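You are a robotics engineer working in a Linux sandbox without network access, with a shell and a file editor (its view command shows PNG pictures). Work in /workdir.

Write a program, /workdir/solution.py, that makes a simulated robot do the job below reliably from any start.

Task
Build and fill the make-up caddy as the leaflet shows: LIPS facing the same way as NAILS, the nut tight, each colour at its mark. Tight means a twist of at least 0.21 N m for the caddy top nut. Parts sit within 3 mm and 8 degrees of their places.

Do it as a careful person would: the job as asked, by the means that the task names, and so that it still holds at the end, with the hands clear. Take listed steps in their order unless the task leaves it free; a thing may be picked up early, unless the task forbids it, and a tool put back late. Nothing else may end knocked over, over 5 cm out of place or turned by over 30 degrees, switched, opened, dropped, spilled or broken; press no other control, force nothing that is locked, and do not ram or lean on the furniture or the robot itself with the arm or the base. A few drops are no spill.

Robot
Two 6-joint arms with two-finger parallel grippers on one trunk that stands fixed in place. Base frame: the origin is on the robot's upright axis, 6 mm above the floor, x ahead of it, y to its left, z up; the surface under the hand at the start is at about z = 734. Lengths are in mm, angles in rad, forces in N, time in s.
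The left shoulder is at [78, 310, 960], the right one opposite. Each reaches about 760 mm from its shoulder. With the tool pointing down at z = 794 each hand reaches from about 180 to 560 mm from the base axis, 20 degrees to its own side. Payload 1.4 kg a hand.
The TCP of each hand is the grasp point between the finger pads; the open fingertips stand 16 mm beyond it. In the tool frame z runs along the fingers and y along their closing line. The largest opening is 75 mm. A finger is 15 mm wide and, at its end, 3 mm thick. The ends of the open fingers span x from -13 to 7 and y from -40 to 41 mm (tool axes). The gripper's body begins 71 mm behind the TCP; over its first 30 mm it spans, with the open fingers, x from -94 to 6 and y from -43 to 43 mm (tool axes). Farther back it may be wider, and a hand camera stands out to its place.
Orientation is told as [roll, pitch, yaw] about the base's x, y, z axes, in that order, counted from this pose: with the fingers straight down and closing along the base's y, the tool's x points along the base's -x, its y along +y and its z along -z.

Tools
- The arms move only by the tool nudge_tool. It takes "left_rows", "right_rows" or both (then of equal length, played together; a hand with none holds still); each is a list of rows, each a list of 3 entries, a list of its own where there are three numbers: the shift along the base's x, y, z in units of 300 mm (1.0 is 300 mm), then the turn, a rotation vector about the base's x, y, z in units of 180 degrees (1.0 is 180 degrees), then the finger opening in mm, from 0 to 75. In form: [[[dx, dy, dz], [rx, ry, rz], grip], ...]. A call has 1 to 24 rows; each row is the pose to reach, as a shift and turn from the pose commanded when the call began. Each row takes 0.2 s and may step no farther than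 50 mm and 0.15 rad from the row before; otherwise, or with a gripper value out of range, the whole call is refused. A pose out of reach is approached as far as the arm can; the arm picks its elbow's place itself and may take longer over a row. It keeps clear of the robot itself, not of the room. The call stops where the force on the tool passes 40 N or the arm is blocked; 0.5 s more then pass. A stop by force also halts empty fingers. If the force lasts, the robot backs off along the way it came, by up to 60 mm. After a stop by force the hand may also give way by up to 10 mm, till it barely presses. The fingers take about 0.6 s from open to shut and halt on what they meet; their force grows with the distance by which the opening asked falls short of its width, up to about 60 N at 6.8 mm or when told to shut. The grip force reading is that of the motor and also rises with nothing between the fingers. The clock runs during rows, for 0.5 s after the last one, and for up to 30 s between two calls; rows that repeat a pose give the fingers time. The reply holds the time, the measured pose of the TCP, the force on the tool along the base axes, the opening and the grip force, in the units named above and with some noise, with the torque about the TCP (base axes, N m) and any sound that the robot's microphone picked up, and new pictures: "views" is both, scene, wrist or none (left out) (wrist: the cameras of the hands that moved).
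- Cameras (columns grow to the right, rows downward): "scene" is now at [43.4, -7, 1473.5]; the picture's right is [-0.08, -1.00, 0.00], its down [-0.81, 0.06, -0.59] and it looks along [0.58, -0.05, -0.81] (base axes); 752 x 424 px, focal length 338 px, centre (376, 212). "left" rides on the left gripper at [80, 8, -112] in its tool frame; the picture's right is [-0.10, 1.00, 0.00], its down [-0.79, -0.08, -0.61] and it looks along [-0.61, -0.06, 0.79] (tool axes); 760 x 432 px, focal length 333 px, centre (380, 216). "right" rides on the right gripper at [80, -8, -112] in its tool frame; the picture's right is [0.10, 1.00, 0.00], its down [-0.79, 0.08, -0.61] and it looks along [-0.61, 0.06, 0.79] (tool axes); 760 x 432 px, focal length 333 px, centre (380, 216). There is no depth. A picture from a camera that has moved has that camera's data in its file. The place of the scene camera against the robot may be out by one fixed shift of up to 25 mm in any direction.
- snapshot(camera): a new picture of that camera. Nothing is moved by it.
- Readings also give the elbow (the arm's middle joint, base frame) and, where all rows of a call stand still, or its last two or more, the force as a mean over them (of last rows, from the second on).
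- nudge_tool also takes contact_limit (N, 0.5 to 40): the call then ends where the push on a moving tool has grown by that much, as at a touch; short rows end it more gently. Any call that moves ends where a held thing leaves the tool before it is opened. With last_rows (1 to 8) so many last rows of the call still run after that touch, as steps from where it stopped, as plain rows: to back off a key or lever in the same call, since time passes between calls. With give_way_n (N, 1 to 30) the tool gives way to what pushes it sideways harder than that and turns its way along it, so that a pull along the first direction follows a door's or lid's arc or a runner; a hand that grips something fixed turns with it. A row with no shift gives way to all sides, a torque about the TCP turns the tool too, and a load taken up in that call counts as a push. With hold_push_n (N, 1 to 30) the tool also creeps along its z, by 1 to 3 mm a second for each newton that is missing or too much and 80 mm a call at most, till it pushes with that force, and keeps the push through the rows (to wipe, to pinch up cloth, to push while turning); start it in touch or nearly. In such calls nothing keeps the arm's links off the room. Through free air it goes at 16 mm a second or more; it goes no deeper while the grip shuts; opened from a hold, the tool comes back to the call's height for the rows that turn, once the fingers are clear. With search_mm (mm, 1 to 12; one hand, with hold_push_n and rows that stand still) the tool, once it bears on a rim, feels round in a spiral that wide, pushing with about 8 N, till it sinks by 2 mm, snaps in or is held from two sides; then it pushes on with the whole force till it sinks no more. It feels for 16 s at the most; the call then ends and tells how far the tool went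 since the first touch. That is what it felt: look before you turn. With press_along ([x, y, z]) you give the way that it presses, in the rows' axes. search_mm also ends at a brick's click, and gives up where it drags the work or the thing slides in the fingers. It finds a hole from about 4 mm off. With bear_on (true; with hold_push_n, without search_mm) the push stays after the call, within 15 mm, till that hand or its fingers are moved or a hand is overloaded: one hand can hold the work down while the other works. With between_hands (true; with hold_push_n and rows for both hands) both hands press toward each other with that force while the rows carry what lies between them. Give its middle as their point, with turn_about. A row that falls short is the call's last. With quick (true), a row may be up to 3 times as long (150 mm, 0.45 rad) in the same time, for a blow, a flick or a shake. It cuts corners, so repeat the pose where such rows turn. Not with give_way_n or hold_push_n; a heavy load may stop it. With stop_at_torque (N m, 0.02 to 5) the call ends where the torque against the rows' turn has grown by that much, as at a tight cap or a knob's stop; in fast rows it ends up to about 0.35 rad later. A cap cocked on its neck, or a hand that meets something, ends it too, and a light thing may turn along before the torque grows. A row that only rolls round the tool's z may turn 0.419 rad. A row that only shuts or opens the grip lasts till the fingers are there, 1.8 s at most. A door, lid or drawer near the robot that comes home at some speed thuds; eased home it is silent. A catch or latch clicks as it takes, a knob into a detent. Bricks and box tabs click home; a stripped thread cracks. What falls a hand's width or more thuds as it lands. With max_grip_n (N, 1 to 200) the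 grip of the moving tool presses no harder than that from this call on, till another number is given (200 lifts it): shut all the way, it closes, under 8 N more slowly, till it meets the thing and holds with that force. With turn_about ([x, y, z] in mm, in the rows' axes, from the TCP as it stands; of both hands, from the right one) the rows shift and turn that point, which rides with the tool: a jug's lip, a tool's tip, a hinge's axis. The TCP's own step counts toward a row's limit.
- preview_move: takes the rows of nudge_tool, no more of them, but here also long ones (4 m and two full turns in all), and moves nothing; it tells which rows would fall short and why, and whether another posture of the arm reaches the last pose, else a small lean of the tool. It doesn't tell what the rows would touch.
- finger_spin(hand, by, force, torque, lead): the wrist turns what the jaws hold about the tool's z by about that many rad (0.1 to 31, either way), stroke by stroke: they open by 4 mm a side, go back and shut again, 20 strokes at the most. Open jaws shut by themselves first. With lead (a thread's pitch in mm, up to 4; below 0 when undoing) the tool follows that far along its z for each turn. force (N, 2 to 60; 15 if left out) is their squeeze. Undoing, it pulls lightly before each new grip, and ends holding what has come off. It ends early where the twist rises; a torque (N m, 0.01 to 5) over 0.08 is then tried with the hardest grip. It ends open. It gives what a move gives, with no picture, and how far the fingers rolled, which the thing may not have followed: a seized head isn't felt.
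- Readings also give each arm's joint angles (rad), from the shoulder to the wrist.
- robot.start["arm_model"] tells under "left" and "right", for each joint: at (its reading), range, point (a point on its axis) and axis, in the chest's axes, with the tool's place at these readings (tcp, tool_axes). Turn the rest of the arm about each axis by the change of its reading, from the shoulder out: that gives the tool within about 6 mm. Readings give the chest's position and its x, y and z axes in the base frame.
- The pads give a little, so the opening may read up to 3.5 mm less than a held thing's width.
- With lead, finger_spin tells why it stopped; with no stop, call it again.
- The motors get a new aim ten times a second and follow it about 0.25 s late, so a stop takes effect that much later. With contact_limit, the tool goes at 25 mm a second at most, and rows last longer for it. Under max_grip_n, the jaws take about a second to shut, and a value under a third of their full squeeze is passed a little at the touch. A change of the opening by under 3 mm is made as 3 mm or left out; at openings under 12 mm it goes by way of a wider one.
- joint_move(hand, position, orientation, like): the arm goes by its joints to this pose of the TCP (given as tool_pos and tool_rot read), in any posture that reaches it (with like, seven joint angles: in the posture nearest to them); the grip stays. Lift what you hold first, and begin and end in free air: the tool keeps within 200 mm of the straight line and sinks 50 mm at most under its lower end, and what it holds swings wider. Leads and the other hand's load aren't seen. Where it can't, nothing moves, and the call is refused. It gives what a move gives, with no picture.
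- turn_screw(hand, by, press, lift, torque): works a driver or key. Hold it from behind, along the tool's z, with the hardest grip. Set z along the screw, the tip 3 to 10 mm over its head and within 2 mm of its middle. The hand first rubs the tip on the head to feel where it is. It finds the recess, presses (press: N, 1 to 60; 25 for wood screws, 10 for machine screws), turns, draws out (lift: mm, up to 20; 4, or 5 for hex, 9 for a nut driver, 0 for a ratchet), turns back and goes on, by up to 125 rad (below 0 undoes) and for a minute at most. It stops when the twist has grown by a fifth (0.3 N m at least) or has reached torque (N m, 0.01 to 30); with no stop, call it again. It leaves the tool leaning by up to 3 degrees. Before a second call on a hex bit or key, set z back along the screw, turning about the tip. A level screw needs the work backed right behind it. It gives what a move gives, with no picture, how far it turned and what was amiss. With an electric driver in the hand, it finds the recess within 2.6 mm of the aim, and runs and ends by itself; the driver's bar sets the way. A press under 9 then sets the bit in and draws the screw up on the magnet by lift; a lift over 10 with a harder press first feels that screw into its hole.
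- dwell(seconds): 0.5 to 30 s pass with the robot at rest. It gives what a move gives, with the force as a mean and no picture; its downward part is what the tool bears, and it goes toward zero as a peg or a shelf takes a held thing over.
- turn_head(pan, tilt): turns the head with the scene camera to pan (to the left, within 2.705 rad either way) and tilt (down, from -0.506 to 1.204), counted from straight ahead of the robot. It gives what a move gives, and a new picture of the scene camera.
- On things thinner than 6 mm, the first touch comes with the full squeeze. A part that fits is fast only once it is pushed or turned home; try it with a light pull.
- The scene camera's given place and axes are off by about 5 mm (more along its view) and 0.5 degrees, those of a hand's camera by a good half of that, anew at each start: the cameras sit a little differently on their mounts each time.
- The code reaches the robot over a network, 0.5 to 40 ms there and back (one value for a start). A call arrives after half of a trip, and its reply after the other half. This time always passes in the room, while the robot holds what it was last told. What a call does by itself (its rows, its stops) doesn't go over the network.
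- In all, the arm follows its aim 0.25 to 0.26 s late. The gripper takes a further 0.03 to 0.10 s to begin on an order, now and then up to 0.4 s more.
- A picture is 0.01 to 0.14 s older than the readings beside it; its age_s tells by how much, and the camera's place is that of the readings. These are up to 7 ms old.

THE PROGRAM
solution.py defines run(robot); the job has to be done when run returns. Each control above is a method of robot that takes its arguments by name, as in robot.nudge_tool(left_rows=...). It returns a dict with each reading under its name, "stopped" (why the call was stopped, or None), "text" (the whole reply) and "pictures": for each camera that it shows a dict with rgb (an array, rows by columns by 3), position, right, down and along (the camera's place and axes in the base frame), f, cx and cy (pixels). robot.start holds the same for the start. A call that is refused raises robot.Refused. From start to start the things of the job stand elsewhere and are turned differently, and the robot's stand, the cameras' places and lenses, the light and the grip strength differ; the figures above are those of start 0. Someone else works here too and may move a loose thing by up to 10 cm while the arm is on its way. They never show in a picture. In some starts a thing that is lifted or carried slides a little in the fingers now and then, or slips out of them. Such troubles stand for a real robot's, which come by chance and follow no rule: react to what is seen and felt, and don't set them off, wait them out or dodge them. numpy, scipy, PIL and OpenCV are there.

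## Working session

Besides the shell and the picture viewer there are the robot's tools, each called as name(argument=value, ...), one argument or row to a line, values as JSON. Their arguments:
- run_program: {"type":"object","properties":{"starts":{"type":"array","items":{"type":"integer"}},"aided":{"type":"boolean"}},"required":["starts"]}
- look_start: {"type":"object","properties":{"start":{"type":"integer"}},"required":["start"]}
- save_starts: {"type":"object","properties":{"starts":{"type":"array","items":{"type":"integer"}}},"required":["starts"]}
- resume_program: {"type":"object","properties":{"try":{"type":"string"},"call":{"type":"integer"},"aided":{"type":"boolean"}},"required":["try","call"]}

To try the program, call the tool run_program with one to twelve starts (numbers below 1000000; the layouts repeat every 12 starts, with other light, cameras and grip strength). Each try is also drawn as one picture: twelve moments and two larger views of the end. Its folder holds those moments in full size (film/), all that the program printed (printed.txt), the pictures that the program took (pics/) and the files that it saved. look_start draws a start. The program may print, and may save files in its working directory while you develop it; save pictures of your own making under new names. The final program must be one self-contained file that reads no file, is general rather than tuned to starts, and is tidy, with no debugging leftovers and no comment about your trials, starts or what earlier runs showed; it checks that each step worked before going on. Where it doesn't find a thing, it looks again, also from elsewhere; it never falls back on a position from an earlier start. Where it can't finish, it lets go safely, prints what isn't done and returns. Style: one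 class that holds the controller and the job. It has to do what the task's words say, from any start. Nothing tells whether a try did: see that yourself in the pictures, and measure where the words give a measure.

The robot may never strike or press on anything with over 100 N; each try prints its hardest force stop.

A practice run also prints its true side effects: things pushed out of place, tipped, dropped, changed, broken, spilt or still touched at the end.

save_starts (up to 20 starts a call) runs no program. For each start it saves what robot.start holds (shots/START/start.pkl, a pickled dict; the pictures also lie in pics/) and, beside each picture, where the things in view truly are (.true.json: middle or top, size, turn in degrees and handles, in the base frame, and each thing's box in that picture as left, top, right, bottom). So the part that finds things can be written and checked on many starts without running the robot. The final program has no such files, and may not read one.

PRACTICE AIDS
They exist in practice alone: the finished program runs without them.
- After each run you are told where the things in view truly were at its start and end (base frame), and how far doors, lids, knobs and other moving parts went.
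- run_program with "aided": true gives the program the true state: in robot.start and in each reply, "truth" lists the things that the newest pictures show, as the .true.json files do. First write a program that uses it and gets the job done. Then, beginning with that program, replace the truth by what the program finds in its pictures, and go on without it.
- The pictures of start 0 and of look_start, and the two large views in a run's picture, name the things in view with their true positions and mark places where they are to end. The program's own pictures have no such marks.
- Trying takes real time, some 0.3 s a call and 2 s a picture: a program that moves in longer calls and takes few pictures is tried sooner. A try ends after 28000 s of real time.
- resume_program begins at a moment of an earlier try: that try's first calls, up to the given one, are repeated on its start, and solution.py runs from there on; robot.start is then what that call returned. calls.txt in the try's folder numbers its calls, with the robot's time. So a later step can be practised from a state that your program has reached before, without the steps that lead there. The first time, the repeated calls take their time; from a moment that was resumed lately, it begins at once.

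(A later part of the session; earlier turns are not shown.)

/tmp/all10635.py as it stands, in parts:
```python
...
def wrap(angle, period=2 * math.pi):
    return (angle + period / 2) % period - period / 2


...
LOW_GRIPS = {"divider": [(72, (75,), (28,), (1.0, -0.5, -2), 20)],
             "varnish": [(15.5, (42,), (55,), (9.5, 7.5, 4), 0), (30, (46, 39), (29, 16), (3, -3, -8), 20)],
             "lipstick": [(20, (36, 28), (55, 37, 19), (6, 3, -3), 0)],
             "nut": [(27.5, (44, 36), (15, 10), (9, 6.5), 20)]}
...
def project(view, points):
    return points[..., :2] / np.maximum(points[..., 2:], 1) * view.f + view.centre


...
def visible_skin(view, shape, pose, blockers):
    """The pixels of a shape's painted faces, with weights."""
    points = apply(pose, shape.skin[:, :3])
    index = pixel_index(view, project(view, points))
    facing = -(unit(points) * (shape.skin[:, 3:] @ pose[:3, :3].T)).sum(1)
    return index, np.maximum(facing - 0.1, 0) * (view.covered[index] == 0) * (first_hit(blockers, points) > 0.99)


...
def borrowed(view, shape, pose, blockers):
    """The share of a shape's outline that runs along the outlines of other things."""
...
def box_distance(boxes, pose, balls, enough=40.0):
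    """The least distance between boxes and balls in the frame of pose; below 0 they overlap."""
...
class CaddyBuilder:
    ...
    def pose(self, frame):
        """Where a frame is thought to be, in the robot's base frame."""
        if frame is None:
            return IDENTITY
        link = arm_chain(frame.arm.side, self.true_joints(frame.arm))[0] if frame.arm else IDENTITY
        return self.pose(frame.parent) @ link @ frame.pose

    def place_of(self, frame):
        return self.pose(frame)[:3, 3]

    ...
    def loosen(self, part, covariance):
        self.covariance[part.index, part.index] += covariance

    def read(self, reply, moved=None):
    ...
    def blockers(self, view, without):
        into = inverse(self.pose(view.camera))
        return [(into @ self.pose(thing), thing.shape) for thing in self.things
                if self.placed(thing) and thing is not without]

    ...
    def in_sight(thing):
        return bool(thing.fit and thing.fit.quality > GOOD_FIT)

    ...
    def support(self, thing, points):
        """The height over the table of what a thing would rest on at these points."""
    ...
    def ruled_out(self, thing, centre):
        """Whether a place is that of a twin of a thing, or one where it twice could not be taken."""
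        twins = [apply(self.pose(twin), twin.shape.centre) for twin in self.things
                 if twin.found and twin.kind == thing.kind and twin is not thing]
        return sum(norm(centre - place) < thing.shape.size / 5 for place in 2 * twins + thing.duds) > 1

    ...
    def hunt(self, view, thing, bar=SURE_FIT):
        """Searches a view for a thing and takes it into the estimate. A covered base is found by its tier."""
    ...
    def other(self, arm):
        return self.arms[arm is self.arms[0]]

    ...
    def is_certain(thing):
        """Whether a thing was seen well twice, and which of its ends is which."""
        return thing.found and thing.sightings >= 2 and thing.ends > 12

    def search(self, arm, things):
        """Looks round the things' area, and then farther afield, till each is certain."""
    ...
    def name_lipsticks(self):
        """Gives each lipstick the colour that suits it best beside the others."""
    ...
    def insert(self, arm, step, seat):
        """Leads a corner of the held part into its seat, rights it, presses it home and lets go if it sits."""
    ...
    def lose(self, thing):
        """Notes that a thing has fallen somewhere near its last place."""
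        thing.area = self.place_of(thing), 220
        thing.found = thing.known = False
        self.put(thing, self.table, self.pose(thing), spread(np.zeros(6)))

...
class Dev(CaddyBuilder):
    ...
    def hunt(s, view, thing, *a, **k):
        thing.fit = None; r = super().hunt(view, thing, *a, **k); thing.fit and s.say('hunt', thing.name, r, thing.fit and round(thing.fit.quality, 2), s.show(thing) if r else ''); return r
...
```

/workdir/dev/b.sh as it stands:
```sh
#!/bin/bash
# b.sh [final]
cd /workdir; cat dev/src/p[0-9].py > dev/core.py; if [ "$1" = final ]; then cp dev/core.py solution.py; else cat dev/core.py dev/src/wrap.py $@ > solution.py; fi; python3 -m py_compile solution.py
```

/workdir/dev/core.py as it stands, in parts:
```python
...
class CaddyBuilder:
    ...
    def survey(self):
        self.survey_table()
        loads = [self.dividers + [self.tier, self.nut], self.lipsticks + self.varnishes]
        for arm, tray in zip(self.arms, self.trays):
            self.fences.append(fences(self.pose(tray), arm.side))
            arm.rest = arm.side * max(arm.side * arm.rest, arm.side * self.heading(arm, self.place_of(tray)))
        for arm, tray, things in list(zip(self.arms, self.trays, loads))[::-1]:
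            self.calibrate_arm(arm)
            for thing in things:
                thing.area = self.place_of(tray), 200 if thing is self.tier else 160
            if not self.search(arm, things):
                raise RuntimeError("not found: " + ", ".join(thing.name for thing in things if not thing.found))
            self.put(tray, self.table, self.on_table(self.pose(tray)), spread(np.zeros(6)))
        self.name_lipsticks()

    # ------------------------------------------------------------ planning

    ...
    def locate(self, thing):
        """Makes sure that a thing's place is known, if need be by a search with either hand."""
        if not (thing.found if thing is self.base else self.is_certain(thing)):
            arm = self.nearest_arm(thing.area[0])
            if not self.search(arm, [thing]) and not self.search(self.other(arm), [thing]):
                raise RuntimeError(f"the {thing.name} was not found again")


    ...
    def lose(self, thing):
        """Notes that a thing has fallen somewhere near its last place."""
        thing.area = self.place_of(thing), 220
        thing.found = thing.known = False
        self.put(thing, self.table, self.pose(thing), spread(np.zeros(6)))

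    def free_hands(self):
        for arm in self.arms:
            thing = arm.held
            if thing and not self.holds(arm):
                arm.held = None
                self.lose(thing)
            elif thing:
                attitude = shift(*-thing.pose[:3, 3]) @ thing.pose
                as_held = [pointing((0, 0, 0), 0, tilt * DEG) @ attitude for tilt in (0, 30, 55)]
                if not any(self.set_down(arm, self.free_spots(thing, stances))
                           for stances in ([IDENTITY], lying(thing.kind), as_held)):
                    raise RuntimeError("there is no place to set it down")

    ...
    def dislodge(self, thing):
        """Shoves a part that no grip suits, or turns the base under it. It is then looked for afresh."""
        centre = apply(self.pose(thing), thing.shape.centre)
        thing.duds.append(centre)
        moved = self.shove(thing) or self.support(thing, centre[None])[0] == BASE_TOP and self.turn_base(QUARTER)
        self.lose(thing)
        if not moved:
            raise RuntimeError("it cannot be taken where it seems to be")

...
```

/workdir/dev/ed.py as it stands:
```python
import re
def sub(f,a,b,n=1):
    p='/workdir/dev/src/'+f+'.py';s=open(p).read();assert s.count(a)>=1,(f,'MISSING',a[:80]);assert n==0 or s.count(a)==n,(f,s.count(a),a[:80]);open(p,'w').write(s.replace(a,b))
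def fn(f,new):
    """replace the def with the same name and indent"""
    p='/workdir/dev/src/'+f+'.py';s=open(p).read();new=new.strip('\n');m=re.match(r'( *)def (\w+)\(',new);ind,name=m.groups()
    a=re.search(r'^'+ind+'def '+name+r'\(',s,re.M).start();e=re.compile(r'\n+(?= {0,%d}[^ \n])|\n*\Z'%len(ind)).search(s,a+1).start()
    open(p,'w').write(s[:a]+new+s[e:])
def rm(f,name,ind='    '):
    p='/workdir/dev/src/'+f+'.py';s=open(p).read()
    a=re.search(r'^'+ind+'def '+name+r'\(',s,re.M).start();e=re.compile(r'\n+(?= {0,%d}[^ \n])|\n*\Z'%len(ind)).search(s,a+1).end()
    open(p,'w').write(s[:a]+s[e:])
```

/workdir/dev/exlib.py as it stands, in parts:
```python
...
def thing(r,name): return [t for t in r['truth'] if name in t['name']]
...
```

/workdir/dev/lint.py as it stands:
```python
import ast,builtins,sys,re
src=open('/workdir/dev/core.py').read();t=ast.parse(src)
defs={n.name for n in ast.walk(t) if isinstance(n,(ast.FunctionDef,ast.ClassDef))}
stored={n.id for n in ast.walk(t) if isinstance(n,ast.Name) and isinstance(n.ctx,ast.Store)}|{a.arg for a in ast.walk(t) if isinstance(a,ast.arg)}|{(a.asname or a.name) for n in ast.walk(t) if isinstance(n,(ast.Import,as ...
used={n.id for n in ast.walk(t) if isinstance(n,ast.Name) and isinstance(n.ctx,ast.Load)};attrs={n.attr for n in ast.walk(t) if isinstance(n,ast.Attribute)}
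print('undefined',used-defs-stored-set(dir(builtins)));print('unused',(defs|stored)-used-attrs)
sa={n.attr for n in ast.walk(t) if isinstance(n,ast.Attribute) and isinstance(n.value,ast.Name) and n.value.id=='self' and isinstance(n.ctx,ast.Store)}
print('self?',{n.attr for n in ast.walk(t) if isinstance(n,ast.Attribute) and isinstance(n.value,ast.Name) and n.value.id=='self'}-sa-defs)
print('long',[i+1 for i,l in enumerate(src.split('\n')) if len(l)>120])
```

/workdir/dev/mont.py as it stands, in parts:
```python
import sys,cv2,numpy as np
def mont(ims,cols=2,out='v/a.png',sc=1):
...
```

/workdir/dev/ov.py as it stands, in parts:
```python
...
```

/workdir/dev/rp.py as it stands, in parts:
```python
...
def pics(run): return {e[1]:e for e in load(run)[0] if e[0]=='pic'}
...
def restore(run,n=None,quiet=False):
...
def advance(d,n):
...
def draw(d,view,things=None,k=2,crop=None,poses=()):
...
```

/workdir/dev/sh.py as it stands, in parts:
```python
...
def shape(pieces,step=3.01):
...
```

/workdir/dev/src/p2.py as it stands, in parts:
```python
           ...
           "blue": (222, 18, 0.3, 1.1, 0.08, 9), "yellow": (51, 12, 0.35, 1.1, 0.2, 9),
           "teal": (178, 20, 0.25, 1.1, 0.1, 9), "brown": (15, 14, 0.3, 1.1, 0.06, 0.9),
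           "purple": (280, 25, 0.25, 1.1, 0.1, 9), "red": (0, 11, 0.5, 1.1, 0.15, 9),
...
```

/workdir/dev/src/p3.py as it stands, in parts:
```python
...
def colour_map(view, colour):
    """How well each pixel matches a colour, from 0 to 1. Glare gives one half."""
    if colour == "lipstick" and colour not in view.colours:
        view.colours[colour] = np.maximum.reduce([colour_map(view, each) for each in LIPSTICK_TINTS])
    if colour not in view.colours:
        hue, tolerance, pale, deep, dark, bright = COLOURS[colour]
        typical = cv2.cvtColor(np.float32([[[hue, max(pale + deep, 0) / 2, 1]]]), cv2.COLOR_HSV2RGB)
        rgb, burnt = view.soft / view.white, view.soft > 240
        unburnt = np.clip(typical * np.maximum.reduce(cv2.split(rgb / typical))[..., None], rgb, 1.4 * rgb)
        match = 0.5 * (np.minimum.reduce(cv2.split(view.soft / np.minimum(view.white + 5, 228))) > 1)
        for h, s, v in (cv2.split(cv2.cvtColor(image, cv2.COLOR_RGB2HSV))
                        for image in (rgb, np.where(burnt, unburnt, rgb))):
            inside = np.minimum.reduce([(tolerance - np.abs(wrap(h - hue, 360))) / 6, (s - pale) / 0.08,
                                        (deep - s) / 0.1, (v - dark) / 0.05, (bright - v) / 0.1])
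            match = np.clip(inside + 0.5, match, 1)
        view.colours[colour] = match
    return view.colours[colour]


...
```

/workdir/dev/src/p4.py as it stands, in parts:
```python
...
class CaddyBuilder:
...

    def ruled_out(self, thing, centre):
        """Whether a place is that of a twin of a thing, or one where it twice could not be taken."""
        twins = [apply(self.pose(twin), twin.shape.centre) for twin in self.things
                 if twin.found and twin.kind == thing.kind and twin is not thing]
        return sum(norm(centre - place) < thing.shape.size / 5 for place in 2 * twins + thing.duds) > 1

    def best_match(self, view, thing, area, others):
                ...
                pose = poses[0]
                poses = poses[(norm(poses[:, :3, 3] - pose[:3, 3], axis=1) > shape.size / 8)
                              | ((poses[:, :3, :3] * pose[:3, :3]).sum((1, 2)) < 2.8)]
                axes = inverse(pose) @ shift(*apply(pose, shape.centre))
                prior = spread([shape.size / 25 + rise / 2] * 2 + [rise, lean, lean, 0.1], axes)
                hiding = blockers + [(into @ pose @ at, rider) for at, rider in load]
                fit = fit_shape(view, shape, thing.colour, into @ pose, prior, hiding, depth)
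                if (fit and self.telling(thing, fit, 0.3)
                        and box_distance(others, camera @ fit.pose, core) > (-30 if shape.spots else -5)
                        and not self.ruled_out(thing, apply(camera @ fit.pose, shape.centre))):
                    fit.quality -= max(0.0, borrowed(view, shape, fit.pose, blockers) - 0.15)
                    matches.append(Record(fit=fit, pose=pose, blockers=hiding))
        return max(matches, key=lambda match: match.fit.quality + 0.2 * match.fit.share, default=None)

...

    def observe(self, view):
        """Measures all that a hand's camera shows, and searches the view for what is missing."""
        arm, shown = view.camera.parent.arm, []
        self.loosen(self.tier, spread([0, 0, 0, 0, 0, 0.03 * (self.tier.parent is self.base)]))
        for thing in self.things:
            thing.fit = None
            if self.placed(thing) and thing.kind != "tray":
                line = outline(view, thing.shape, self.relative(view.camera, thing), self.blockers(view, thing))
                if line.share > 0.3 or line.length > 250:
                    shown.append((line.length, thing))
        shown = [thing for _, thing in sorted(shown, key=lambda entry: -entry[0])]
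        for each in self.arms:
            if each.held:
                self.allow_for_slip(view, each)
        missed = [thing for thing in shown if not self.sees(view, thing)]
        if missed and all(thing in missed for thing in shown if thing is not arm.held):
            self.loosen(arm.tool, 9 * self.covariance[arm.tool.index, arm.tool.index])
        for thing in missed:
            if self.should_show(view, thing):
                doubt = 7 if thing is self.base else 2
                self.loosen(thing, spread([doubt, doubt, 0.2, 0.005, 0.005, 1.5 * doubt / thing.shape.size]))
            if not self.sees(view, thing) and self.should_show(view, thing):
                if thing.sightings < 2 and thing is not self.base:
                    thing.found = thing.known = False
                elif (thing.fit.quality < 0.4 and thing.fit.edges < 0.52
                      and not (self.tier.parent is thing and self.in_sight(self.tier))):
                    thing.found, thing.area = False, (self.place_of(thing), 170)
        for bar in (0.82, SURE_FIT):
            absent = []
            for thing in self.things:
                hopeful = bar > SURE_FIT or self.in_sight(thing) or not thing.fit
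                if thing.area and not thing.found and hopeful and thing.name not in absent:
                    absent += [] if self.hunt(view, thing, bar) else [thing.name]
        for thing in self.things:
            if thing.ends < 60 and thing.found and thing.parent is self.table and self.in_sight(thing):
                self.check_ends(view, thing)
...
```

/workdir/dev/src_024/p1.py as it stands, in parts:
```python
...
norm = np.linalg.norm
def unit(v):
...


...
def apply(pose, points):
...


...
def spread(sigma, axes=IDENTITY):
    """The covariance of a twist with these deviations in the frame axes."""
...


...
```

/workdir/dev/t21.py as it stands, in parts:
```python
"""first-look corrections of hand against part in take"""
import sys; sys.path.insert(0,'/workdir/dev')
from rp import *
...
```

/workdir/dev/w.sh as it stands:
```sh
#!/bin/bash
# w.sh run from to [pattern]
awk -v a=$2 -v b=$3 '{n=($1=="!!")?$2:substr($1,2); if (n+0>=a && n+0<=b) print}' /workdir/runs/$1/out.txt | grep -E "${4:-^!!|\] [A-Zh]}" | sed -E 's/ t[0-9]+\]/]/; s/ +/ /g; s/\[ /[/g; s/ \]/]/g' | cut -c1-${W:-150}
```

```bash
cd /workdir; python3 - <<'E'
import sys; sys.path.insert(0,'/workdir/dev')
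from ed import *
sub('p2','"brown": (15, 14, 0.3, 1.1, 0.06, 0.9)','"brown": (15, 14, 0.18, 1.1, 0.06, 0.9)')
sub('p4','''    def ruled_out(self, thing, centre):
        """Whether a place is that of a twin of a thing, or one where it twice could not be taken."""
        twins = [apply(self.pose(twin), twin.shape.centre) for twin in self.things
                 if twin.found and twin.kind == thing.kind and twin is not thing]
        return sum(norm(centre - place) < thing.shape.size / 5 for place in 2 * twins + thing.duds) > 1
''','''    def suspicion(self, thing, centre):
        """What speaks against a place for a thing: a twin there, false finds, the leaflet behind the trays."""
        if any(norm(centre - apply(self.pose(twin), twin.shape.centre)) < thing.shape.size / 5
               for twin in self.things if twin.found and twin.kind == thing.kind and twin is not thing):
            return 1.0
        left, right = map(self.place_of, self.trays)
        behind = (thing.kind in LOW_GRIPS and np.cross(centre - right, unit(left - right))[Z] > 110
                  and not self.support(thing, centre[None])[0])
        return 0.2 * behind + 0.04 * sum(norm(centre - place) < thing.shape.size / 3 for place in thing.duds)
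''')
sub('p4','''                        and box_distance(others, camera @ fit.pose, core) > (-30 if shape.spots else -5)
                        and not self.ruled_out(thing, apply(camera @ fit.pose, shape.centre))):
                    fit.quality -= max(0.0, borrowed(view, shape, fit.pose, blockers) - 0.15)
''','''                        and box_distance(others, camera @ fit.pose, core) > (-30 if shape.spots else -5)):
                    fit.quality -= max(0.0, borrowed(view, shape, fit.pose, blockers) - 0.15)
                    fit.quality -= self.suspicion(thing, apply(camera @ fit.pose, shape.centre))
''')
sub('p4','''                if thing.sightings < 2 and thing is not self.base:
                    thing.found = thing.known = False
                elif (thing.fit.quality < 0.4 and thing.fit.edges < 0.52
                      and not (self.tier.parent is thing and self.in_sight(self.tier))):
                    thing.found, thing.area = False, (self.place_of(thing), 170)
''','''                self.doubt(thing)
''')
sub('p4','''    def observe(self, view):''','''    def doubt(self, thing):
        """Gives up the place of a thing that a view had to show, unless its edges there still speak for it."""
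        if thing.sightings < 2 and thing is not self.base:
            thing.found = thing.known = thing.fit.edges > 0.78 and thing.fit.surprise < 3
        elif not (self.tier.parent is thing and self.in_sight(self.tier)):
            thing.found = thing.fit.quality > 0.4 or thing.fit.edges > 0.52
        if thing.strayed and not thing.found:
            thing.duds.append(apply(self.pose(thing), thing.shape.centre))

    def observe(self, view):''')
sub('p4','''                doubt = 7 if thing is self.base else 2
                self.loosen(thing, spread([doubt, doubt, 0.2, 0.005, 0.005, 1.5 * doubt / thing.shape.size]))
''','''                play = 7 if thing is self.base else 2
                self.loosen(thing, spread([play, play, 0.2, 0.005, 0.005, 1.5 * play / thing.shape.size]))
''')
sub('p5','''        self.name_lipsticks()

''','''        for thing in self.things:
            thing.area = self.place_of(thing), 170
        self.name_lipsticks()

''')
sub('p6','''            if not self.search(arm, [thing]) and not self.search(self.other(arm), [thing]):
''','''            if not self.search(arm, [thing]) and not self.search(self.other(arm), [thing]):
                thing.duds = []
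''')
sub('p9','''        thing.duds.append(centre)
''','''        thing.duds += 3 * [centre]
''')
sub('p9','''        self.lose(thing)
        if not moved:''','''        thing.found = thing.known = False
        if not moved:''')
E
python3 dev/lint.py; grep -n "def unit" -A3 dev/src/p1.py; cat dev/t21.py | head -30; ls dev/t1[0-9].py | xargs head -3 | cut -c1-170
```

```text
undefined {'trouble'}
unused {'_', '__init__'}
self? set()
long []
30:def unit(v):
31-    return v / np.maximum(norm(v, axis=-1, keepdims=True), 1e-12)
32-
33-
"""first-look corrections of hand against part in take"""
import sys; sys.path.insert(0,'/workdir/dev')
from rp import *
R=[]
for run in sys.argv[1:]:
    P=pics(run)
    for l in open(f'/workdir/runs/{run}/out.txt'):
        if '] TAKE' in l and ('tier' in l or 'green' in l or 'blue' in l or 'brown' in l):
            n=int(l.split()[0][1:]);m=min(k for k in P if k>n);name=l.split('TAKE ')[1].split(' left')[0].split(' right')[0]
            d,v=restore(run,m,True);t=[t for t in d.things if t.name==name][0];a=v.camera.parent.arm
            p0=d.place_of(a.tool)-d.place_of(t);lag=d.place_of(a.tool)-d.tool_at(a,a.command)[:3,3];d.observe(v);p1=d.place_of(a.tool)-d.place_of(t)
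            R.append((norm(p1-p0),run[-2:],m,name,p1-p0,lag))
for r in sorted(R,key=lambda r:-r[0])[:14]: print(*r[1:])
print(len(R),np.std([r[4] for r in R],0),np.min([r[4]+r[5] for r in R],0))
==> dev/t10.py <==
import sys; sys.path.insert(0,'/workdir/dev')
from rp import *
run='020_start37';n=min(n for n,e in pics(run).items() if e[4]['steps']);d,v=restore(run,n,True);P=d.pose(d.base)

==> dev/t11.py <==
import sys; sys.path.insert(0,'/workdir/dev')
from rp import *
run='020_start39';P=pics(run);ns=[n for n in sorted(P) if 455<n<530];ims=[]

==> dev/t12.py <==
import sys; sys.path.insert(0,'/workdir/dev')
from rp import *
run='020_start39';P=pics(run);ns=[n for n in sorted(P) if 455<n<500]

==> dev/t13.py <==
import sys; sys.path.insert(0,'/workdir/dev')
from rp import *
ee=lambda v,t,P,b:end_evidence(v,t,P,b)-end_evidence(v,t,P@turn_about(t.shape.centre,[math.pi,0,0]),b)

==> dev/t14.py <==
"""planner check for fallen parts: t14.py mc START.. | t14.py cases J.."""
import sys; sys.path.insert(0,'/workdir/dev')
from t16 import *

==> dev/t15.py <==
import sys; sys.path.insert(0,'/workdir/dev')
from rp import *
import re

==> dev/t16.py <==
import sys; sys.path.insert(0,'/workdir/dev')
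from t15 import *
C=list(cases())

==> dev/t17.py <==
"""smoke test with ideal motion and blind eyes"""
import sys; sys.path.insert(0,'/workdir/dev')
from t16 import *

==> dev/t18.py <==
"""t18.py run thingexpr n.. : crops + truth"""
import sys; sys.path.insert(0,'/workdir/dev')
from t16 import *

==> dev/t19.py <==
"""moves of bystanders over a run"""
import sys,pickle,numpy as np,glob
for run in sys.argv[1:]:
```

```bash
cd /workdir; python3 - <<'E'
import sys; sys.path.insert(0,'/workdir/dev')
from ed import *
sub('p9','''        thing.found = thing.known = False
        if not moved:''','''        self.lose(thing)
        if not moved:''')
sub('p9','''        """Notes that a thing has fallen somewhere near its last place."""
        thing.area = self.place_of(thing), 220
''','''        """Notes that a thing must be looked for, round the place where it was last held."""
        if thing.parent is not self.table:
            thing.area = self.place_of(thing), 220
''')
E
cat dev/t15.py dev/t16.py | cut -c1-220; python3 - <<'E'
import sys; sys.path.insert(0,'/workdir/dev')
from rp import *
d,v=restore('025_start85',21,True); d.observe(v)
for n in (23,25,27,29):
    v=advance(d,n); d.observe(v); print(n,[(t.found,t.sightings,t.fit and round(t.fit.quality,2)) for t in d.lipsticks])
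d,v=restore('025_start85',29); d.hunt(v,d.lipsticks[5])
E
```

```text
import sys; sys.path.insert(0,'/workdir/dev')
from rp import *
import re
def cases(R='021',S=range(48,60)):
    for s in S:
        run=f'{R}_start{s}'
        L=open(f'/workdir/runs/{run}/out.txt').read().split('\n')
        for i,l in enumerate(L):
            m=re.match(r'\[(\d+) t\d+\] GAVEUP (.*)',l)
            if m:
                why=[x for x in L[:i] if 'SETBACK' in x][-1].split(m[2])[-1][:22]
                yield run,int(m[1]),m[2],why
def case(run,n,name):
    P=pics(run);k=max(x for x in P if x<=n)
    later=[x for x in P if x>n]
    d,v=restore(run,k,True);i=[st.done for st in d.steps].index(False)
    while d.steps[i].thing.name!=name: d.steps[i].done=True;i+=1
    d.observe(v)
    return d,v,d.steps[i],P[k][5]
if __name__=='__main__':
    ims=[];out=[]
    for j,(run,n,name,why) in enumerate(cases()):
        if j in (16,17,18,19,20,21,22,23,25,26,27,28,29,30,35,36,37): continue
        d,v,st,T=case(run,n,name);t=st.thing;c=apply(d.pose(t),t.shape.centre)
        T=T['things'] if isinstance(T,dict) else T or []
        tt=min([x for x in T if t.kind in x['name'] or t.kind=='varnish' and 'nail' in x['name']],key=lambda x:norm(np.array(x['centre'])-c),default=None)
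        print(j,run[-2:],n,name,why,'|',c.round(),'h',round(c[2]-d.place_of(d.table)[2],1),'tilt',round(tilt_of(d.pose(t))/DEG),'q',t.fit and round(t.fit.quality,2),'|',tt and (np.round(tt['centre']),tt.get('tilt',tt.get
        p=project(v,apply(d.relative(v.camera,t),t.shape.centre));x=int(np.clip(p[0]-100,0,560));y=int(np.clip(p[1]-75,0,282))
        im=draw(d,v,[t],2,(x,y,x+200,y+150));im=cv2.resize(im,(320,240),interpolation=cv2.INTER_AREA);cv2.putText(im,f'{j}',(5,20),0,.7,(0,0,255),2);ims.append(im)
    while len(ims)%5: ims.append(0*ims[0])
    cv2.imwrite('/workdir/v/a.png',np.vstack([np.hstack(ims[i:i+5]) for i in range(0,len(ims),5)]))
import sys; sys.path.insert(0,'/workdir/dev')
from t15 import *
C=list(cases())
def why(d,t):
    at=d.pose(t);opts=grasps(t.kind)+(low_grasps(t.kind) if has_fallen(at) else [])
    G=[('robot',(IDENTITY,ROBOT_BOXES)),('table',(d.pose(d.table),TABLE_BOX))]+[('fence',f) for f in d.fences]+[(x.name,(d.pose(x),x.shape.boxes)) for x in d.things if x.known and x is not t]
    G=[(n,gather_boxes([g])) for n,g in G]
    for arm in d.arms:
        R=[]
        for g in opts:
            p,_=d.grasp_pose(arm,t,at@g.pose)
            if p is not None:
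                R.append(min((round(box_distance(b,p,hand_balls(arm.side,round(g.opening))),1),n) for n,b in G))
        print('   ',arm.name,len(R),sorted(R)[::-1][:3])
if __name__=='__main__':
  for j in (2,3,6,8,9,10,11,13,31,39,40):
    run,n,name,w=C[j];d,v,st,T=case(run,n,name);print(j,run,name,d.show(st.thing));why(d,st.thing)
23 [(True, 2, np.float64(0.9)), (True, 1, None), (True, 2, np.float64(0.89)), (True, 2, np.float64(0.78)), (True, 2, np.float64(0.85)), (True, 1, np.float64(0.85))]
25 [(True, 3, np.float64(0.89)), (True, 2, np.float64(0.98)), (True, 3, np.float64(0.93)), (True, 3, np.float64(0.73)), (True, 3, np.float64(0.92)), (True, 1, None)]
27 [(True, 4, np.float64(0.92)), (True, 3, np.float64(0.9)), (True, 4, np.float64(0.89)), (True, 4, np.float64(0.82)), (True, 4, np.float64(0.89)), (True, 1, np.float64(0.55))]
29 [(True, 5, np.float64(0.92)), (True, 4, np.float64(0.92)), (True, 5, np.float64(0.86)), (True, 5, np.float64(0.83)), (True, 5, np.float64(0.92)), (True, 1, np.float64(0.59))]
[29 t0] hunt lipstick False 0.52 
```

```bash
cd /workdir; python3 - <<'E'
import sys; sys.path.insert(0,'/workdir/dev')
from rp import *
d,v=restore('025_start85',21,True); d.observe(v); ims=[]
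for n in (23,25,27,29):
    v=advance(d,n); d.observe(v); t=d.lipsticks[5]
    if t.fit:
        idx,w=visible_skin(v,t.shape,t.fit.pose,d.blockers(v,t))
        print(n,t.fit.edges,t.fit.paint,t.fit.share); print(np.percentile(cv2.cvtColor((v.soft/v.white)[idx][w>.1][None],cv2.COLOR_RGB2HSV)[0],[10,30,50,70,90],axis=0).T*[[1],[100],[100]])
        p=project(v,apply(t.fit.pose,t.shape.centre));x=int(np.clip(p[0]-50,0,660));y=int(np.clip(p[1]-50,0,332)); ims.append(draw(d,v,[t],4,(x,y,x+100,y+100)))
cv2.imwrite('v/a.png',np.hstack(ims))
E
```

```text
23 0.8637144801969329 0.5946374774527674 0.9999999896800827
[[  2.3   3.9   5.    9.2 181.5]
 [ 28.5  30.2  31.   39.3  49.1]
 [  3.2   8.1  12.9  14.1  15.5]]
27 0.7553563269584845 0.3482782422443519 0.999999990842491
[[  9.5  12.7 333.5 352.4 357.6]
 [ 13.9  18.7  20.   22.1  24.8]
 [  4.9  14.   15.9  28.2  36. ]]
29 0.7546910607031438 0.3969214554506326 0.6160990650184479Traceback (most recent call last):
  File "<stdin>", line 8, in <module>
cv2.error: OpenCV(4.12.0) /io/opencv/modules/imgproc/src/color.cpp:199: error: (-215:Assertion failed) !_src.empty() in function 'cvtColor'
```

View /workdir/v/a.png

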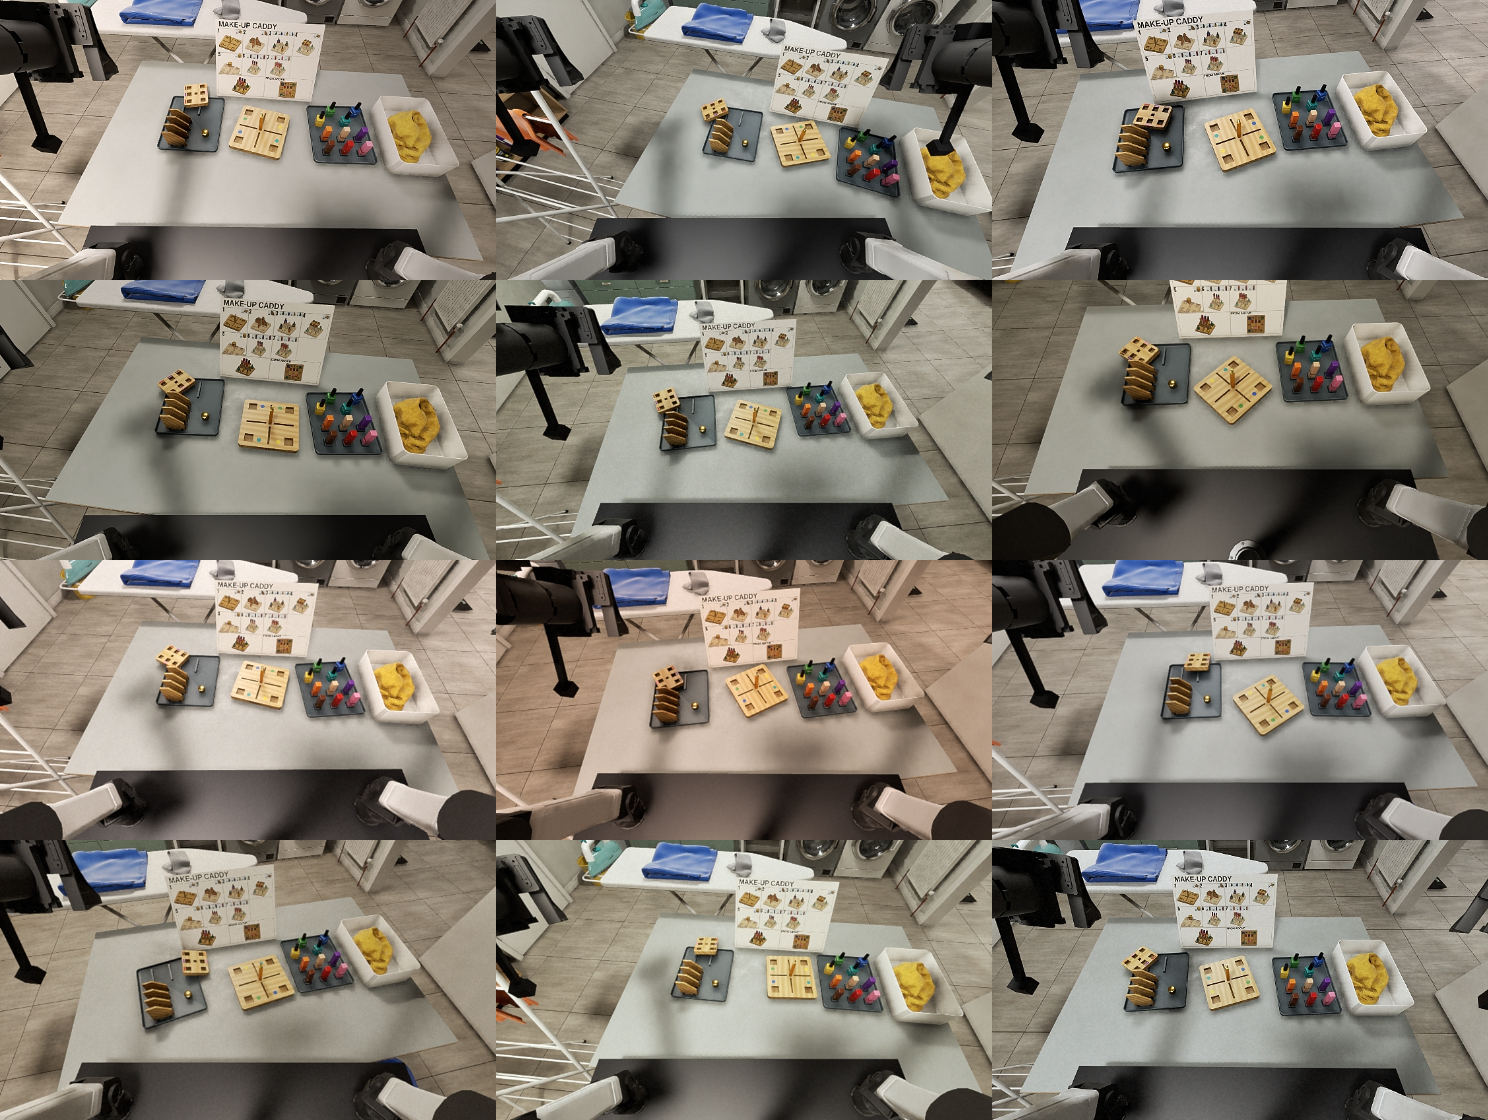

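```bash
cd /workdir; python3 - <<'E'
import sys; sys.path.insert(0,'/workdir/dev')
from ed import *
sub('p3','''            inside = np.minimum.reduce([(tolerance - np.abs(wrap(h - hue, 360))) / 6, (s - pale) / 0.08,
''','''            shade = 100 * np.maximum(0.3 - v, 0)
            inside = np.minimum.reduce([(tolerance + shade - np.abs(wrap(h - hue, 360))) / 6, (s - pale) / 0.08,
''')
sub('p3','Glare gives one half."""','Glare gives one half; shade blurs the hue."""')
E
python3 - <<'E'
import sys; sys.path.insert(0,'/workdir/dev')
from rp import *
d,v=restore('025_start85',21,True); d.observe(v)
for n in (23,25,27,29,31):
    v=advance(d,n); d.observe(v); print(n,[(t.found,t.sightings,t.fit and round(float(t.fit.quality),2)) for t in d.lipsticks])
E
cat > dev/t29.py <<'E'
"""replay the survey's hand views offline; report uncertain things and errors"""
import sys; sys.path.insert(0,'/workdir/dev')
from rp import *
import re
for run in sys.argv[1:]:
    txt=open(f'/workdir/runs/{run}/out.txt').read(); end=int(re.search(r'\[(\d+) t\d+\] SURVEYED',txt)[1]); P=pics(run)
    ref=restore(run,min(n for n in P if n>end),True)[0]; out=[]
    for side in ('right','left'):
        ns=[n for n,e in P.items() if n<=end and e[2]==side and e[4]['lipsticks' if side=='right' else 'dividers'][0].area]
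        d,v=restore(run,ns[0],True); T=d.lipsticks+d.varnishes if side=='right' else d.dividers+[d.tier,d.nut]
        for k,n in enumerate(ns):
            if k: v=advance(d,n)
            d.observe(v)
            if all(map(d.is_certain,T)): break
        out.append(f"{k+1}/{len(ns)} {[t.name for t in T if not d.is_certain(t)]} {max(min(norm(d.place_of(t)-ref.place_of(r)) for r in ref.things if r.kind==t.kind) for t in T if t.found):.0f}")
    print(run,*out,flush=True)
E
(python3 dev/t29.py $(ls runs | grep '^024') > /tmp/a.txt &  python3 dev/t29.py $(ls runs | grep '^021') > /tmp/b.txt; wait); paste /tmp/a.txt /tmp/b.txt
```

```text
23 [(True, 2, 0.9), (True, 1, None), (True, 2, 0.89), (True, 2, 0.78), (True, 2, 0.85), (True, 1, 0.86)]
25 [(True, 3, 0.89), (True, 2, 0.98), (True, 3, 0.93), (True, 3, 0.73), (True, 3, 0.91), (True, 1, None)]
27 [(True, 4, 0.91), (True, 3, 0.9), (True, 4, 0.89), (True, 4, 0.83), (True, 4, 0.89), (True, 2, 0.8)]
29 [(True, 5, 0.92), (True, 4, 0.92), (True, 5, 0.85), (True, 5, 0.83), (True, 5, 0.92), (True, 3, 0.82)]
31 [(True, 5, None), (True, 4, None), (True, 6, 0.84), (True, 5, None), (True, 5, None), (True, 3, None)]
024_start72 3/3 [] 2 4/4 [] 1	021_start48 3/3 ['lipstick'] 3 3/3 ['divider'] 0
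024_start73 3/3 [] 2 4/4 [] 2	021_start49 3/3 [] 1 3/3 ['divider'] 0
024_start74 2/2 [] 3 5/5 [] 0	021_start50 3/3 [] 1 5/6 [] 35
024_start75 3/5 [] 3 4/4 ['nut'] 1	021_start51 3/5 [] 2 3/3 ['divider', 'nut'] 0
024_start76 3/3 [] 5 5/5 [] 0	021_start52 5/5 [] 5 4/4 ['divider'] 1
024_start77 6/6 [] 1 5/5 [] 0	021_start53 3/3 [] 2 3/3 ['divider'] 1
024_start78 3/3 [] 2 4/4 [] 0	021_start54 3/3 [] 1 3/3 [] 0
024_start79 3/3 [] 2 4/4 [] 0	021_start55 3/3 [] 2 3/3 ['divider', 'divider'] 1
024_start80 3/3 [] 2 4/4 [] 1	021_start56 3/3 [] 1 3/3 ['divider'] 0
024_start81 3/3 [] 2 4/4 [] 1	021_start57 3/3 [] 3 4/5 [] 1
024_start82 3/3 [] 3 4/4 [] 1	021_start58 3/3 [] 2 3/3 ['divider'] 0
024_start83 3/3 [] 1 5/5 [] 0	021_start59 4/4 [] 3 5/7 [] 0
```

```bash
cd /workdir; python3 - <<'E'
import sys; sys.path.insert(0,'/workdir/dev')
from rp import *
run='021_start50';P=pics(run)
ns=[n for n,e in P.items() if n<=52 and e[2]=='left' and e[4]['dividers'][0].area]
d,v=restore(run,ns[0],True); T=d.dividers+[d.tier,d.nut]; ims=[]
for k,n in enumerate(ns):
    if k: v=advance(d,n)
    d.observe(v); print(n,[(t.sightings,d.place_of(t)[:2].round().tolist(),t.fit and (round(float(t.fit.quality),2),round(float(t.fit.share),1))) for t in T if t.found]); ims.append(draw(d,v,T,1))
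r=restore(run,min(n for n in P if n>52),True)[0]; print([r.place_of(t)[:2].round().tolist() for t in r.dividers+[r.tier,r.nut]])
cv2.imwrite('v/a.png',np.vstack([np.hstack(ims[i:i+2]) for i in (0,2,4)]))
E
```

```text
42 [(1, [507.0, 378.0], (0.92, 1.0)), (1, [437.0, 371.0], (0.91, 1.0)), (1, [472.0, 375.0], (0.91, 1.0)), (1, [595.0, 344.0], (0.95, 1.0)), (1, [462.0, 273.0], (0.78, 1.0))]
44 [(2, [505.0, 378.0], (0.92, 1.0)), (2, [436.0, 370.0], (0.96, 1.0)), (2, [471.0, 375.0], (0.91, 1.0)), (2, [593.0, 344.0], (0.95, 1.0)), (2, [461.0, 273.0], (0.69, 0.9))]
46 [(3, [507.0, 378.0], (0.88, 1.0)), (2, [437.0, 370.0], (0.96, 0.6)), (3, [472.0, 375.0], (0.92, 1.0)), (3, [595.0, 344.0], (0.96, 0.9)), (3, [463.0, 273.0], (0.82, 1.0))]
48 [(4, [507.0, 379.0], (0.88, 0.7)), (3, [437.0, 371.0], (0.92, 0.9)), (4, [472.0, 375.0], (0.92, 0.8)), (1, [402.0, 368.0], (0.9, 1.0)), (4, [594.0, 344.0], (0.93, 0.8)), (4, [462.0, 273.0], (0.86, 1.0))]
50 [(5, [507.0, 379.0], (0.97, 0.6)), (4, [437.0, 371.0], (0.9, 1.0)), (5, [472.0, 375.0], (0.98, 0.8)), (2, [402.0, 367.0], (0.87, 1.0)), (5, [594.0, 344.0], (0.96, 0.7)), (5, [462.0, 274.0], (0.8, 1.0))]
52 [(6, [507.0, 379.0], (0.87, 1.0)), (4, [437.0, 371.0], None), (6, [472.0, 375.0], (0.98, 0.4)), (2, [402.0, 367.0], None), (6, [594.0, 344.0], (0.9, 1.0)), (5, [462.0, 274.0], None)]
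[[437.0, 371.0], [472.0, 375.0], [507.0, 379.0], [665.0, 353.0], [594.0, 344.0], [462.0, 274.0]]
```

```bash
cd /workdir; python3 dev/lint.py; dev/b.sh; echo ok
```

```text
undefined {'trouble'}
unused {'_', '__init__'}
self? set()
long []
ok
```

run_program(
  starts=[85],
  aided=true,
)

```text
start 85: the program ran to its end; ended at 1476 s after 912 calls; force stops 0; side effects: none; picture: runs/026_start85/film.png
truly, at the start (base frame, mm): caddy base middle [490.0, -249.0, 807.0], turned -79.0 degrees; caddy divider middle [450.0, 95.0, 794.0], turned -101.0 degrees; caddy divider middle [484.0, 88.0, 794.0], turned -101.0 degrees; caddy divider middle [518.0, 81.0, 794.0], turned -101.0 degrees; caddy divider middle [553.0, 75.0, 794.0], turned -101.0 degrees; teal nail varnish middle [446.0, -558.0, 788.0], turned -100.0 degrees; yellow nail varnish middle [478.0, -463.0, 788.0], turned -120.0 degrees; blue nail varnish middle [478.0, -621.0, 788.0], turned -93.0 degrees; green nail varnish middle [510.0, -527.0, 788.0], turned -113.0 degrees; caddy top tier middle [667.0, 134.0, 772.0], turned 110.0 degrees; beige square lipstick middle [383.0, -511.0, 788.0], turned -108.0 degrees; pink square lipstick middle [306.0, -553.0, 788.0], turned -108.0 degrees; orange square lipstick middle [404.0, -449.0, 788.0], turned -108.0 degrees; red square lipstick middle [326.0, -492.0, 788.0], turned -108.0 degrees; purple square lipstick middle [363.0, -572.0, 788.0], turned -108.0 degrees; brown square lipstick middle [347.0, -430.0, 788.0], turned -108.0 degrees
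truly, at the end (base frame, mm): caddy base middle [271.0, 94.0, 807.0], turned -79.0 degrees; caddy divider middle [280.0, 45.0, 797.0], turned -79.0 degrees; caddy divider middle [484.0, 88.0, 794.0], turned -101.0 degrees; caddy divider middle [518.0, 81.0, 794.0], turned -101.0 degrees; caddy divider middle [553.0, 75.0, 794.0], turned -101.0 degrees; teal nail varnish middle [446.0, -558.0, 788.0], turned -100.0 degrees; yellow nail varnish middle [478.0, -463.0, 788.0], turned -120.0 degrees; blue nail varnish middle [478.0, -621.0, 788.0], turned -93.0 degrees; green nail varnish middle [510.0, -527.0, 788.0], turned -113.0 degrees; caddy top tier middle [667.0, 134.0, 772.0], turned 110.0 degrees; beige square lipstick middle [383.0, -511.0, 788.0], turned -108.0 degrees; pink square lipstick middle [306.0, -553.0, 788.0], turned -108.0 degrees; orange square lipstick middle [404.0, -449.0, 788.0], turned -108.0 degrees; red square lipstick middle [326.0, -492.0, 788.0], turned -108.0 degrees; purple square lipstick middle [363.0, -572.0, 788.0], turned -108.0 degrees; brown square lipstick middle [347.0, -430.0, 788.0], turned -108.0 degrees
Stopped: the divider could not be put in. Not done: divider, divider, divider, divider, green varnish, blue varnish, yellow varnish, teal varnish, tier, nut, brown lipstick, purple lipstick, red lipstick, orange lipstick, pink lipstick, beige lipstick.
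```

```bash
cd /workdir; dev/w.sh 026_start85 0 330 '^!!|SETBACK|LOST|RESTAGE|TAKE|TOOK|SITS|INSERTED|UPSET|RESISTS|DISLODGE|HOVER|TURN|SURV' | head -50
```

```text
[50] SURVEYED
[50] TAKE base right [485.1 -257.8 743.9] yaw -80.0 tilt 0.0 tilt 20 [3.8 -0. 73.6]
[60] TOOK True 11.7 [0.1 0.7 1.5 1. 1.2 -1.7]
[75] TAKE base right [328.5 -204.1 744.8] yaw -79.9 tilt 0.1 tilt 20 [3.8 -0. 73.6]
[83] TOOK True 11.7 [0.3 0.2 2.2 0.6 1.2 -1.4]
[106] TURN 0 [269.1 87.7 745.] yaw -79.9 tilt 0.0
[106] TAKE divider left [448.2 86.5 751.2] yaw -101.3 tilt 0.0 tilt 10 [-15.9 0. 69.3]
[115] TOOK True 5.1 [0.5 0.8 1.4 1. 1.4 -1.3]
[117] HOVER divider [1 -1]
[134] INSERTED divider True
[140] SITS divider False 0.9 [0.1 -0.8 1.2] [-0.9 -0. -0.4]
[140] TAKE divider left [276.9 38.2 755.2] yaw -80.2 tilt 0.9 tilt 10 [-15.9 0. 69.3]
[148] TOOK True 5.1 [0.8 0.4 2. 0.6 1.5 -0.5]
[150] HOVER divider [1 -1]
[167] INSERTED divider True
[173] SITS divider False 0.92 [0.1 -0.7 1.3] [-0.9 0.1 -0.2]
[173] TAKE divider left [277. 38.2 755.2] yaw -80.0 tilt 0.9 tilt 10 [-15.9 0. 69.3]
[181] TOOK True 5.1 [0.8 0.4 2. 0.6 1.5 -0.5]
[183] HOVER divider [1 -1]
[199] HOVER divider [1 1]
[214] INSERTED divider True
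[220] SITS divider False 0.92 [-0.1 -0.7 1.] [-0.8 -0.3 -0.1]
[220] TAKE divider left [276.9 38.3 755.] yaw -79.9 tilt 0.9 tilt 10 [-15.9 0. 69.3]
[228] TOOK True 5.1 [0.8 0.4 2. 0.6 1.5 -0.5]
[230] HOVER divider [1 -1]
[247] INSERTED divider True
[253] SITS divider False 0.91 [0. -0.9 1.6] [-1. -0.2 -0.3]
[253] TAKE divider left [276.8 38. 755.5] yaw -80.1 tilt 1.0 tilt 10 [-15.9 0. 69.3]
[261] TOOK True 5.1 [0.8 0.4 2. 0.6 1.5 -0.5]
[263] HOVER divider [1 -1]
[278] HOVER divider [1 1]
[292] HOVER divider [-1 -1]
[312] INSERTED divider True
[318] SITS divider False 0.91 [-0.2 -0.5 2.2] [-1.3 -0.4 0.]
[318] TAKE divider left [277.2 38.3 756.1] yaw -79.8 tilt 1.4 tilt 10 [-15.9 0. 69.3]
[326] TOOK True 5.1 [0.8 0.4 2. 0.6 1.5 -0.5]
[328] HOVER divider [1 -1]
```

```bash
cd /workdir; W=170 dev/w.sh 026_start85 117 140 '.' | grep -E 'base|WATCH|WORK|SITS|divider' | grep -v 'sh1.00' | cut -c1-120; python3 dev/ov.py 026_start85 2 0.9 135 136 138 140 && echo done
```

```text
[117] . l base q0.95 e0.95 p0.90 sh0.84 s1.0 d0.7 r0.2 
[117] . l divider q0.78 e0.79 p0.77 sh0.76 s1.2 d0.1 r0.1 
[117] . l divider q0.94 e0.96 p0.93 sh0.49 s2.0 d5.2 r5.2 
[117] WATCH [-17.3 174.5 24.4] [-1. -0.1 -21.4] inhand [0.5 0.1 1.1 0.2 -0.2 -0.] 5.1
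[117] HOVER divider [1 -1]
[119] . l base q0.94 e0.96 p0.88 sh0.54 s2.0 d0.7 r0.3 
[119] . l divider q0.91 e0.92 p0.93 sh0.47 s1.1 d2.9 r1.2 
[119] . l divider q0.99 e0.99 p0.98 sh0.50 s0.3 d0.0 r0.0 
[119] . l divider q0.88 e0.88 p0.98 sh0.49 s0.4 d0.1 r0.0 
[120] . r base q0.95 e0.96 p0.97 sh0.94 s1.6 d1.7 r0.2 
[120] . r divider q0.99 e0.99 p0.99 sh0.39 s1.1 d0.9 r0.6 
[120] WATCH [-4.4 5. 123.6] [-1.7 1.6 29.4] inhand [1.1 0.2 1.2 0.4 0.4 0.1] 5.1
[122] . l base q0.94 e0.94 p0.88 sh0.57 s1.5 d1.2 r0.3 
[122] . l divider q0.90 e0.91 p0.99 sh0.60 s1.5 d0.4 r0.1 
[122] . l divider q0.95 e0.95 p0.90 sh0.30 s0.5 d1.0 r0.9 
[123] . r base q0.96 e0.97 p0.97 sh0.91 s1.7 d0.4 r0.0 
[123] . r divider q0.92 e0.92 p0.97 sh0.61 s1.0 d0.4 r0.7 
[123] WATCH [-2.3 2.1 52.3] [0.8 5.3 0.7] inhand [0.9 0. 1.1 0.1 0.5 0.3] 5.1
[127] . l base q0.93 e0.93 p0.90 sh0.59 s0.4 d0.6 r0.1 
[127] . l divider q0.89 e0.89 p0.97 sh0.40 s0.9 d0.2 r0.1 
[127] WATCH [-5.3 0.1 20.9] [0. 5.1 -0.2] inhand [0.9 0. 1.1 0.1 0.5 0.3] 5.1
[129] WORK True [0.3 0. 1.9] [-0.2 -0.1 -0.] F [1.8, -1.3, 3.7]
[130] WORK True [0.4 0.3 1.7] [0.1 -0.1 -0.1] F [-0.2, 0.2, 2.4]
[131] . l base q0.92 e0.92 p0.87 sh0.55 s0.6 d0.4 r0.2 
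[131] WATCH [0.5 -0.2 1.6] [0.1 -0.1 -0.3] inhand [0.9 0. 1.1 0.1 0.5 0.3] 5.1
[134] INSERTED divider True
[135] . l base q0.93 e0.93 p0.94 sh0.58 s1.4 d1.0 r0.3 
[135] . l divider q0.89 e0.89 p0.98 sh0.46 s0.7 d0.1 r0.0 
[135] . l divider q0.99 e0.99 p0.92 sh0.37 s0.5 d0.9 r0.8 
[136] . r base q0.96 e0.97 p0.97 sh0.83 s1.1 d0.2 r0.0 
[136] . r divider q0.79 e0.79 p0.98 sh0.59 s1.2 d1.7 r2.5 
[138] . l base q0.97 e0.98 p0.92 sh0.70 s1.7 d1.7 r0.3 
[138] . l divider q0.98 e0.98 p0.98 sh0.49 s0.5 d0.1 r0.0 
[138] . l divider q0.81 e0.81 p0.97 sh0.47 s0.5 d0.1 r0.0 
[138] . l divider q0.95 e0.95 p0.94 sh0.51 s0.7 d0.9 r0.8 
[140] . l base q0.98 e0.98 p0.93 sh0.71 s1.0 d0.8 r0.1 
[140] . l divider q0.90 e0.90 p0.98 sh0.56 s1.1 d1.0 r1.7 
[140] SITS divider False 0.9 [0.1 -0.8 1.2] [-0.9 -0. -0.4]
[140] TAKE divider left [276.9 38.2 755.2] yaw -80.2 tilt 0.9 tilt 10 [-15.9 0. 69.3]
done
```

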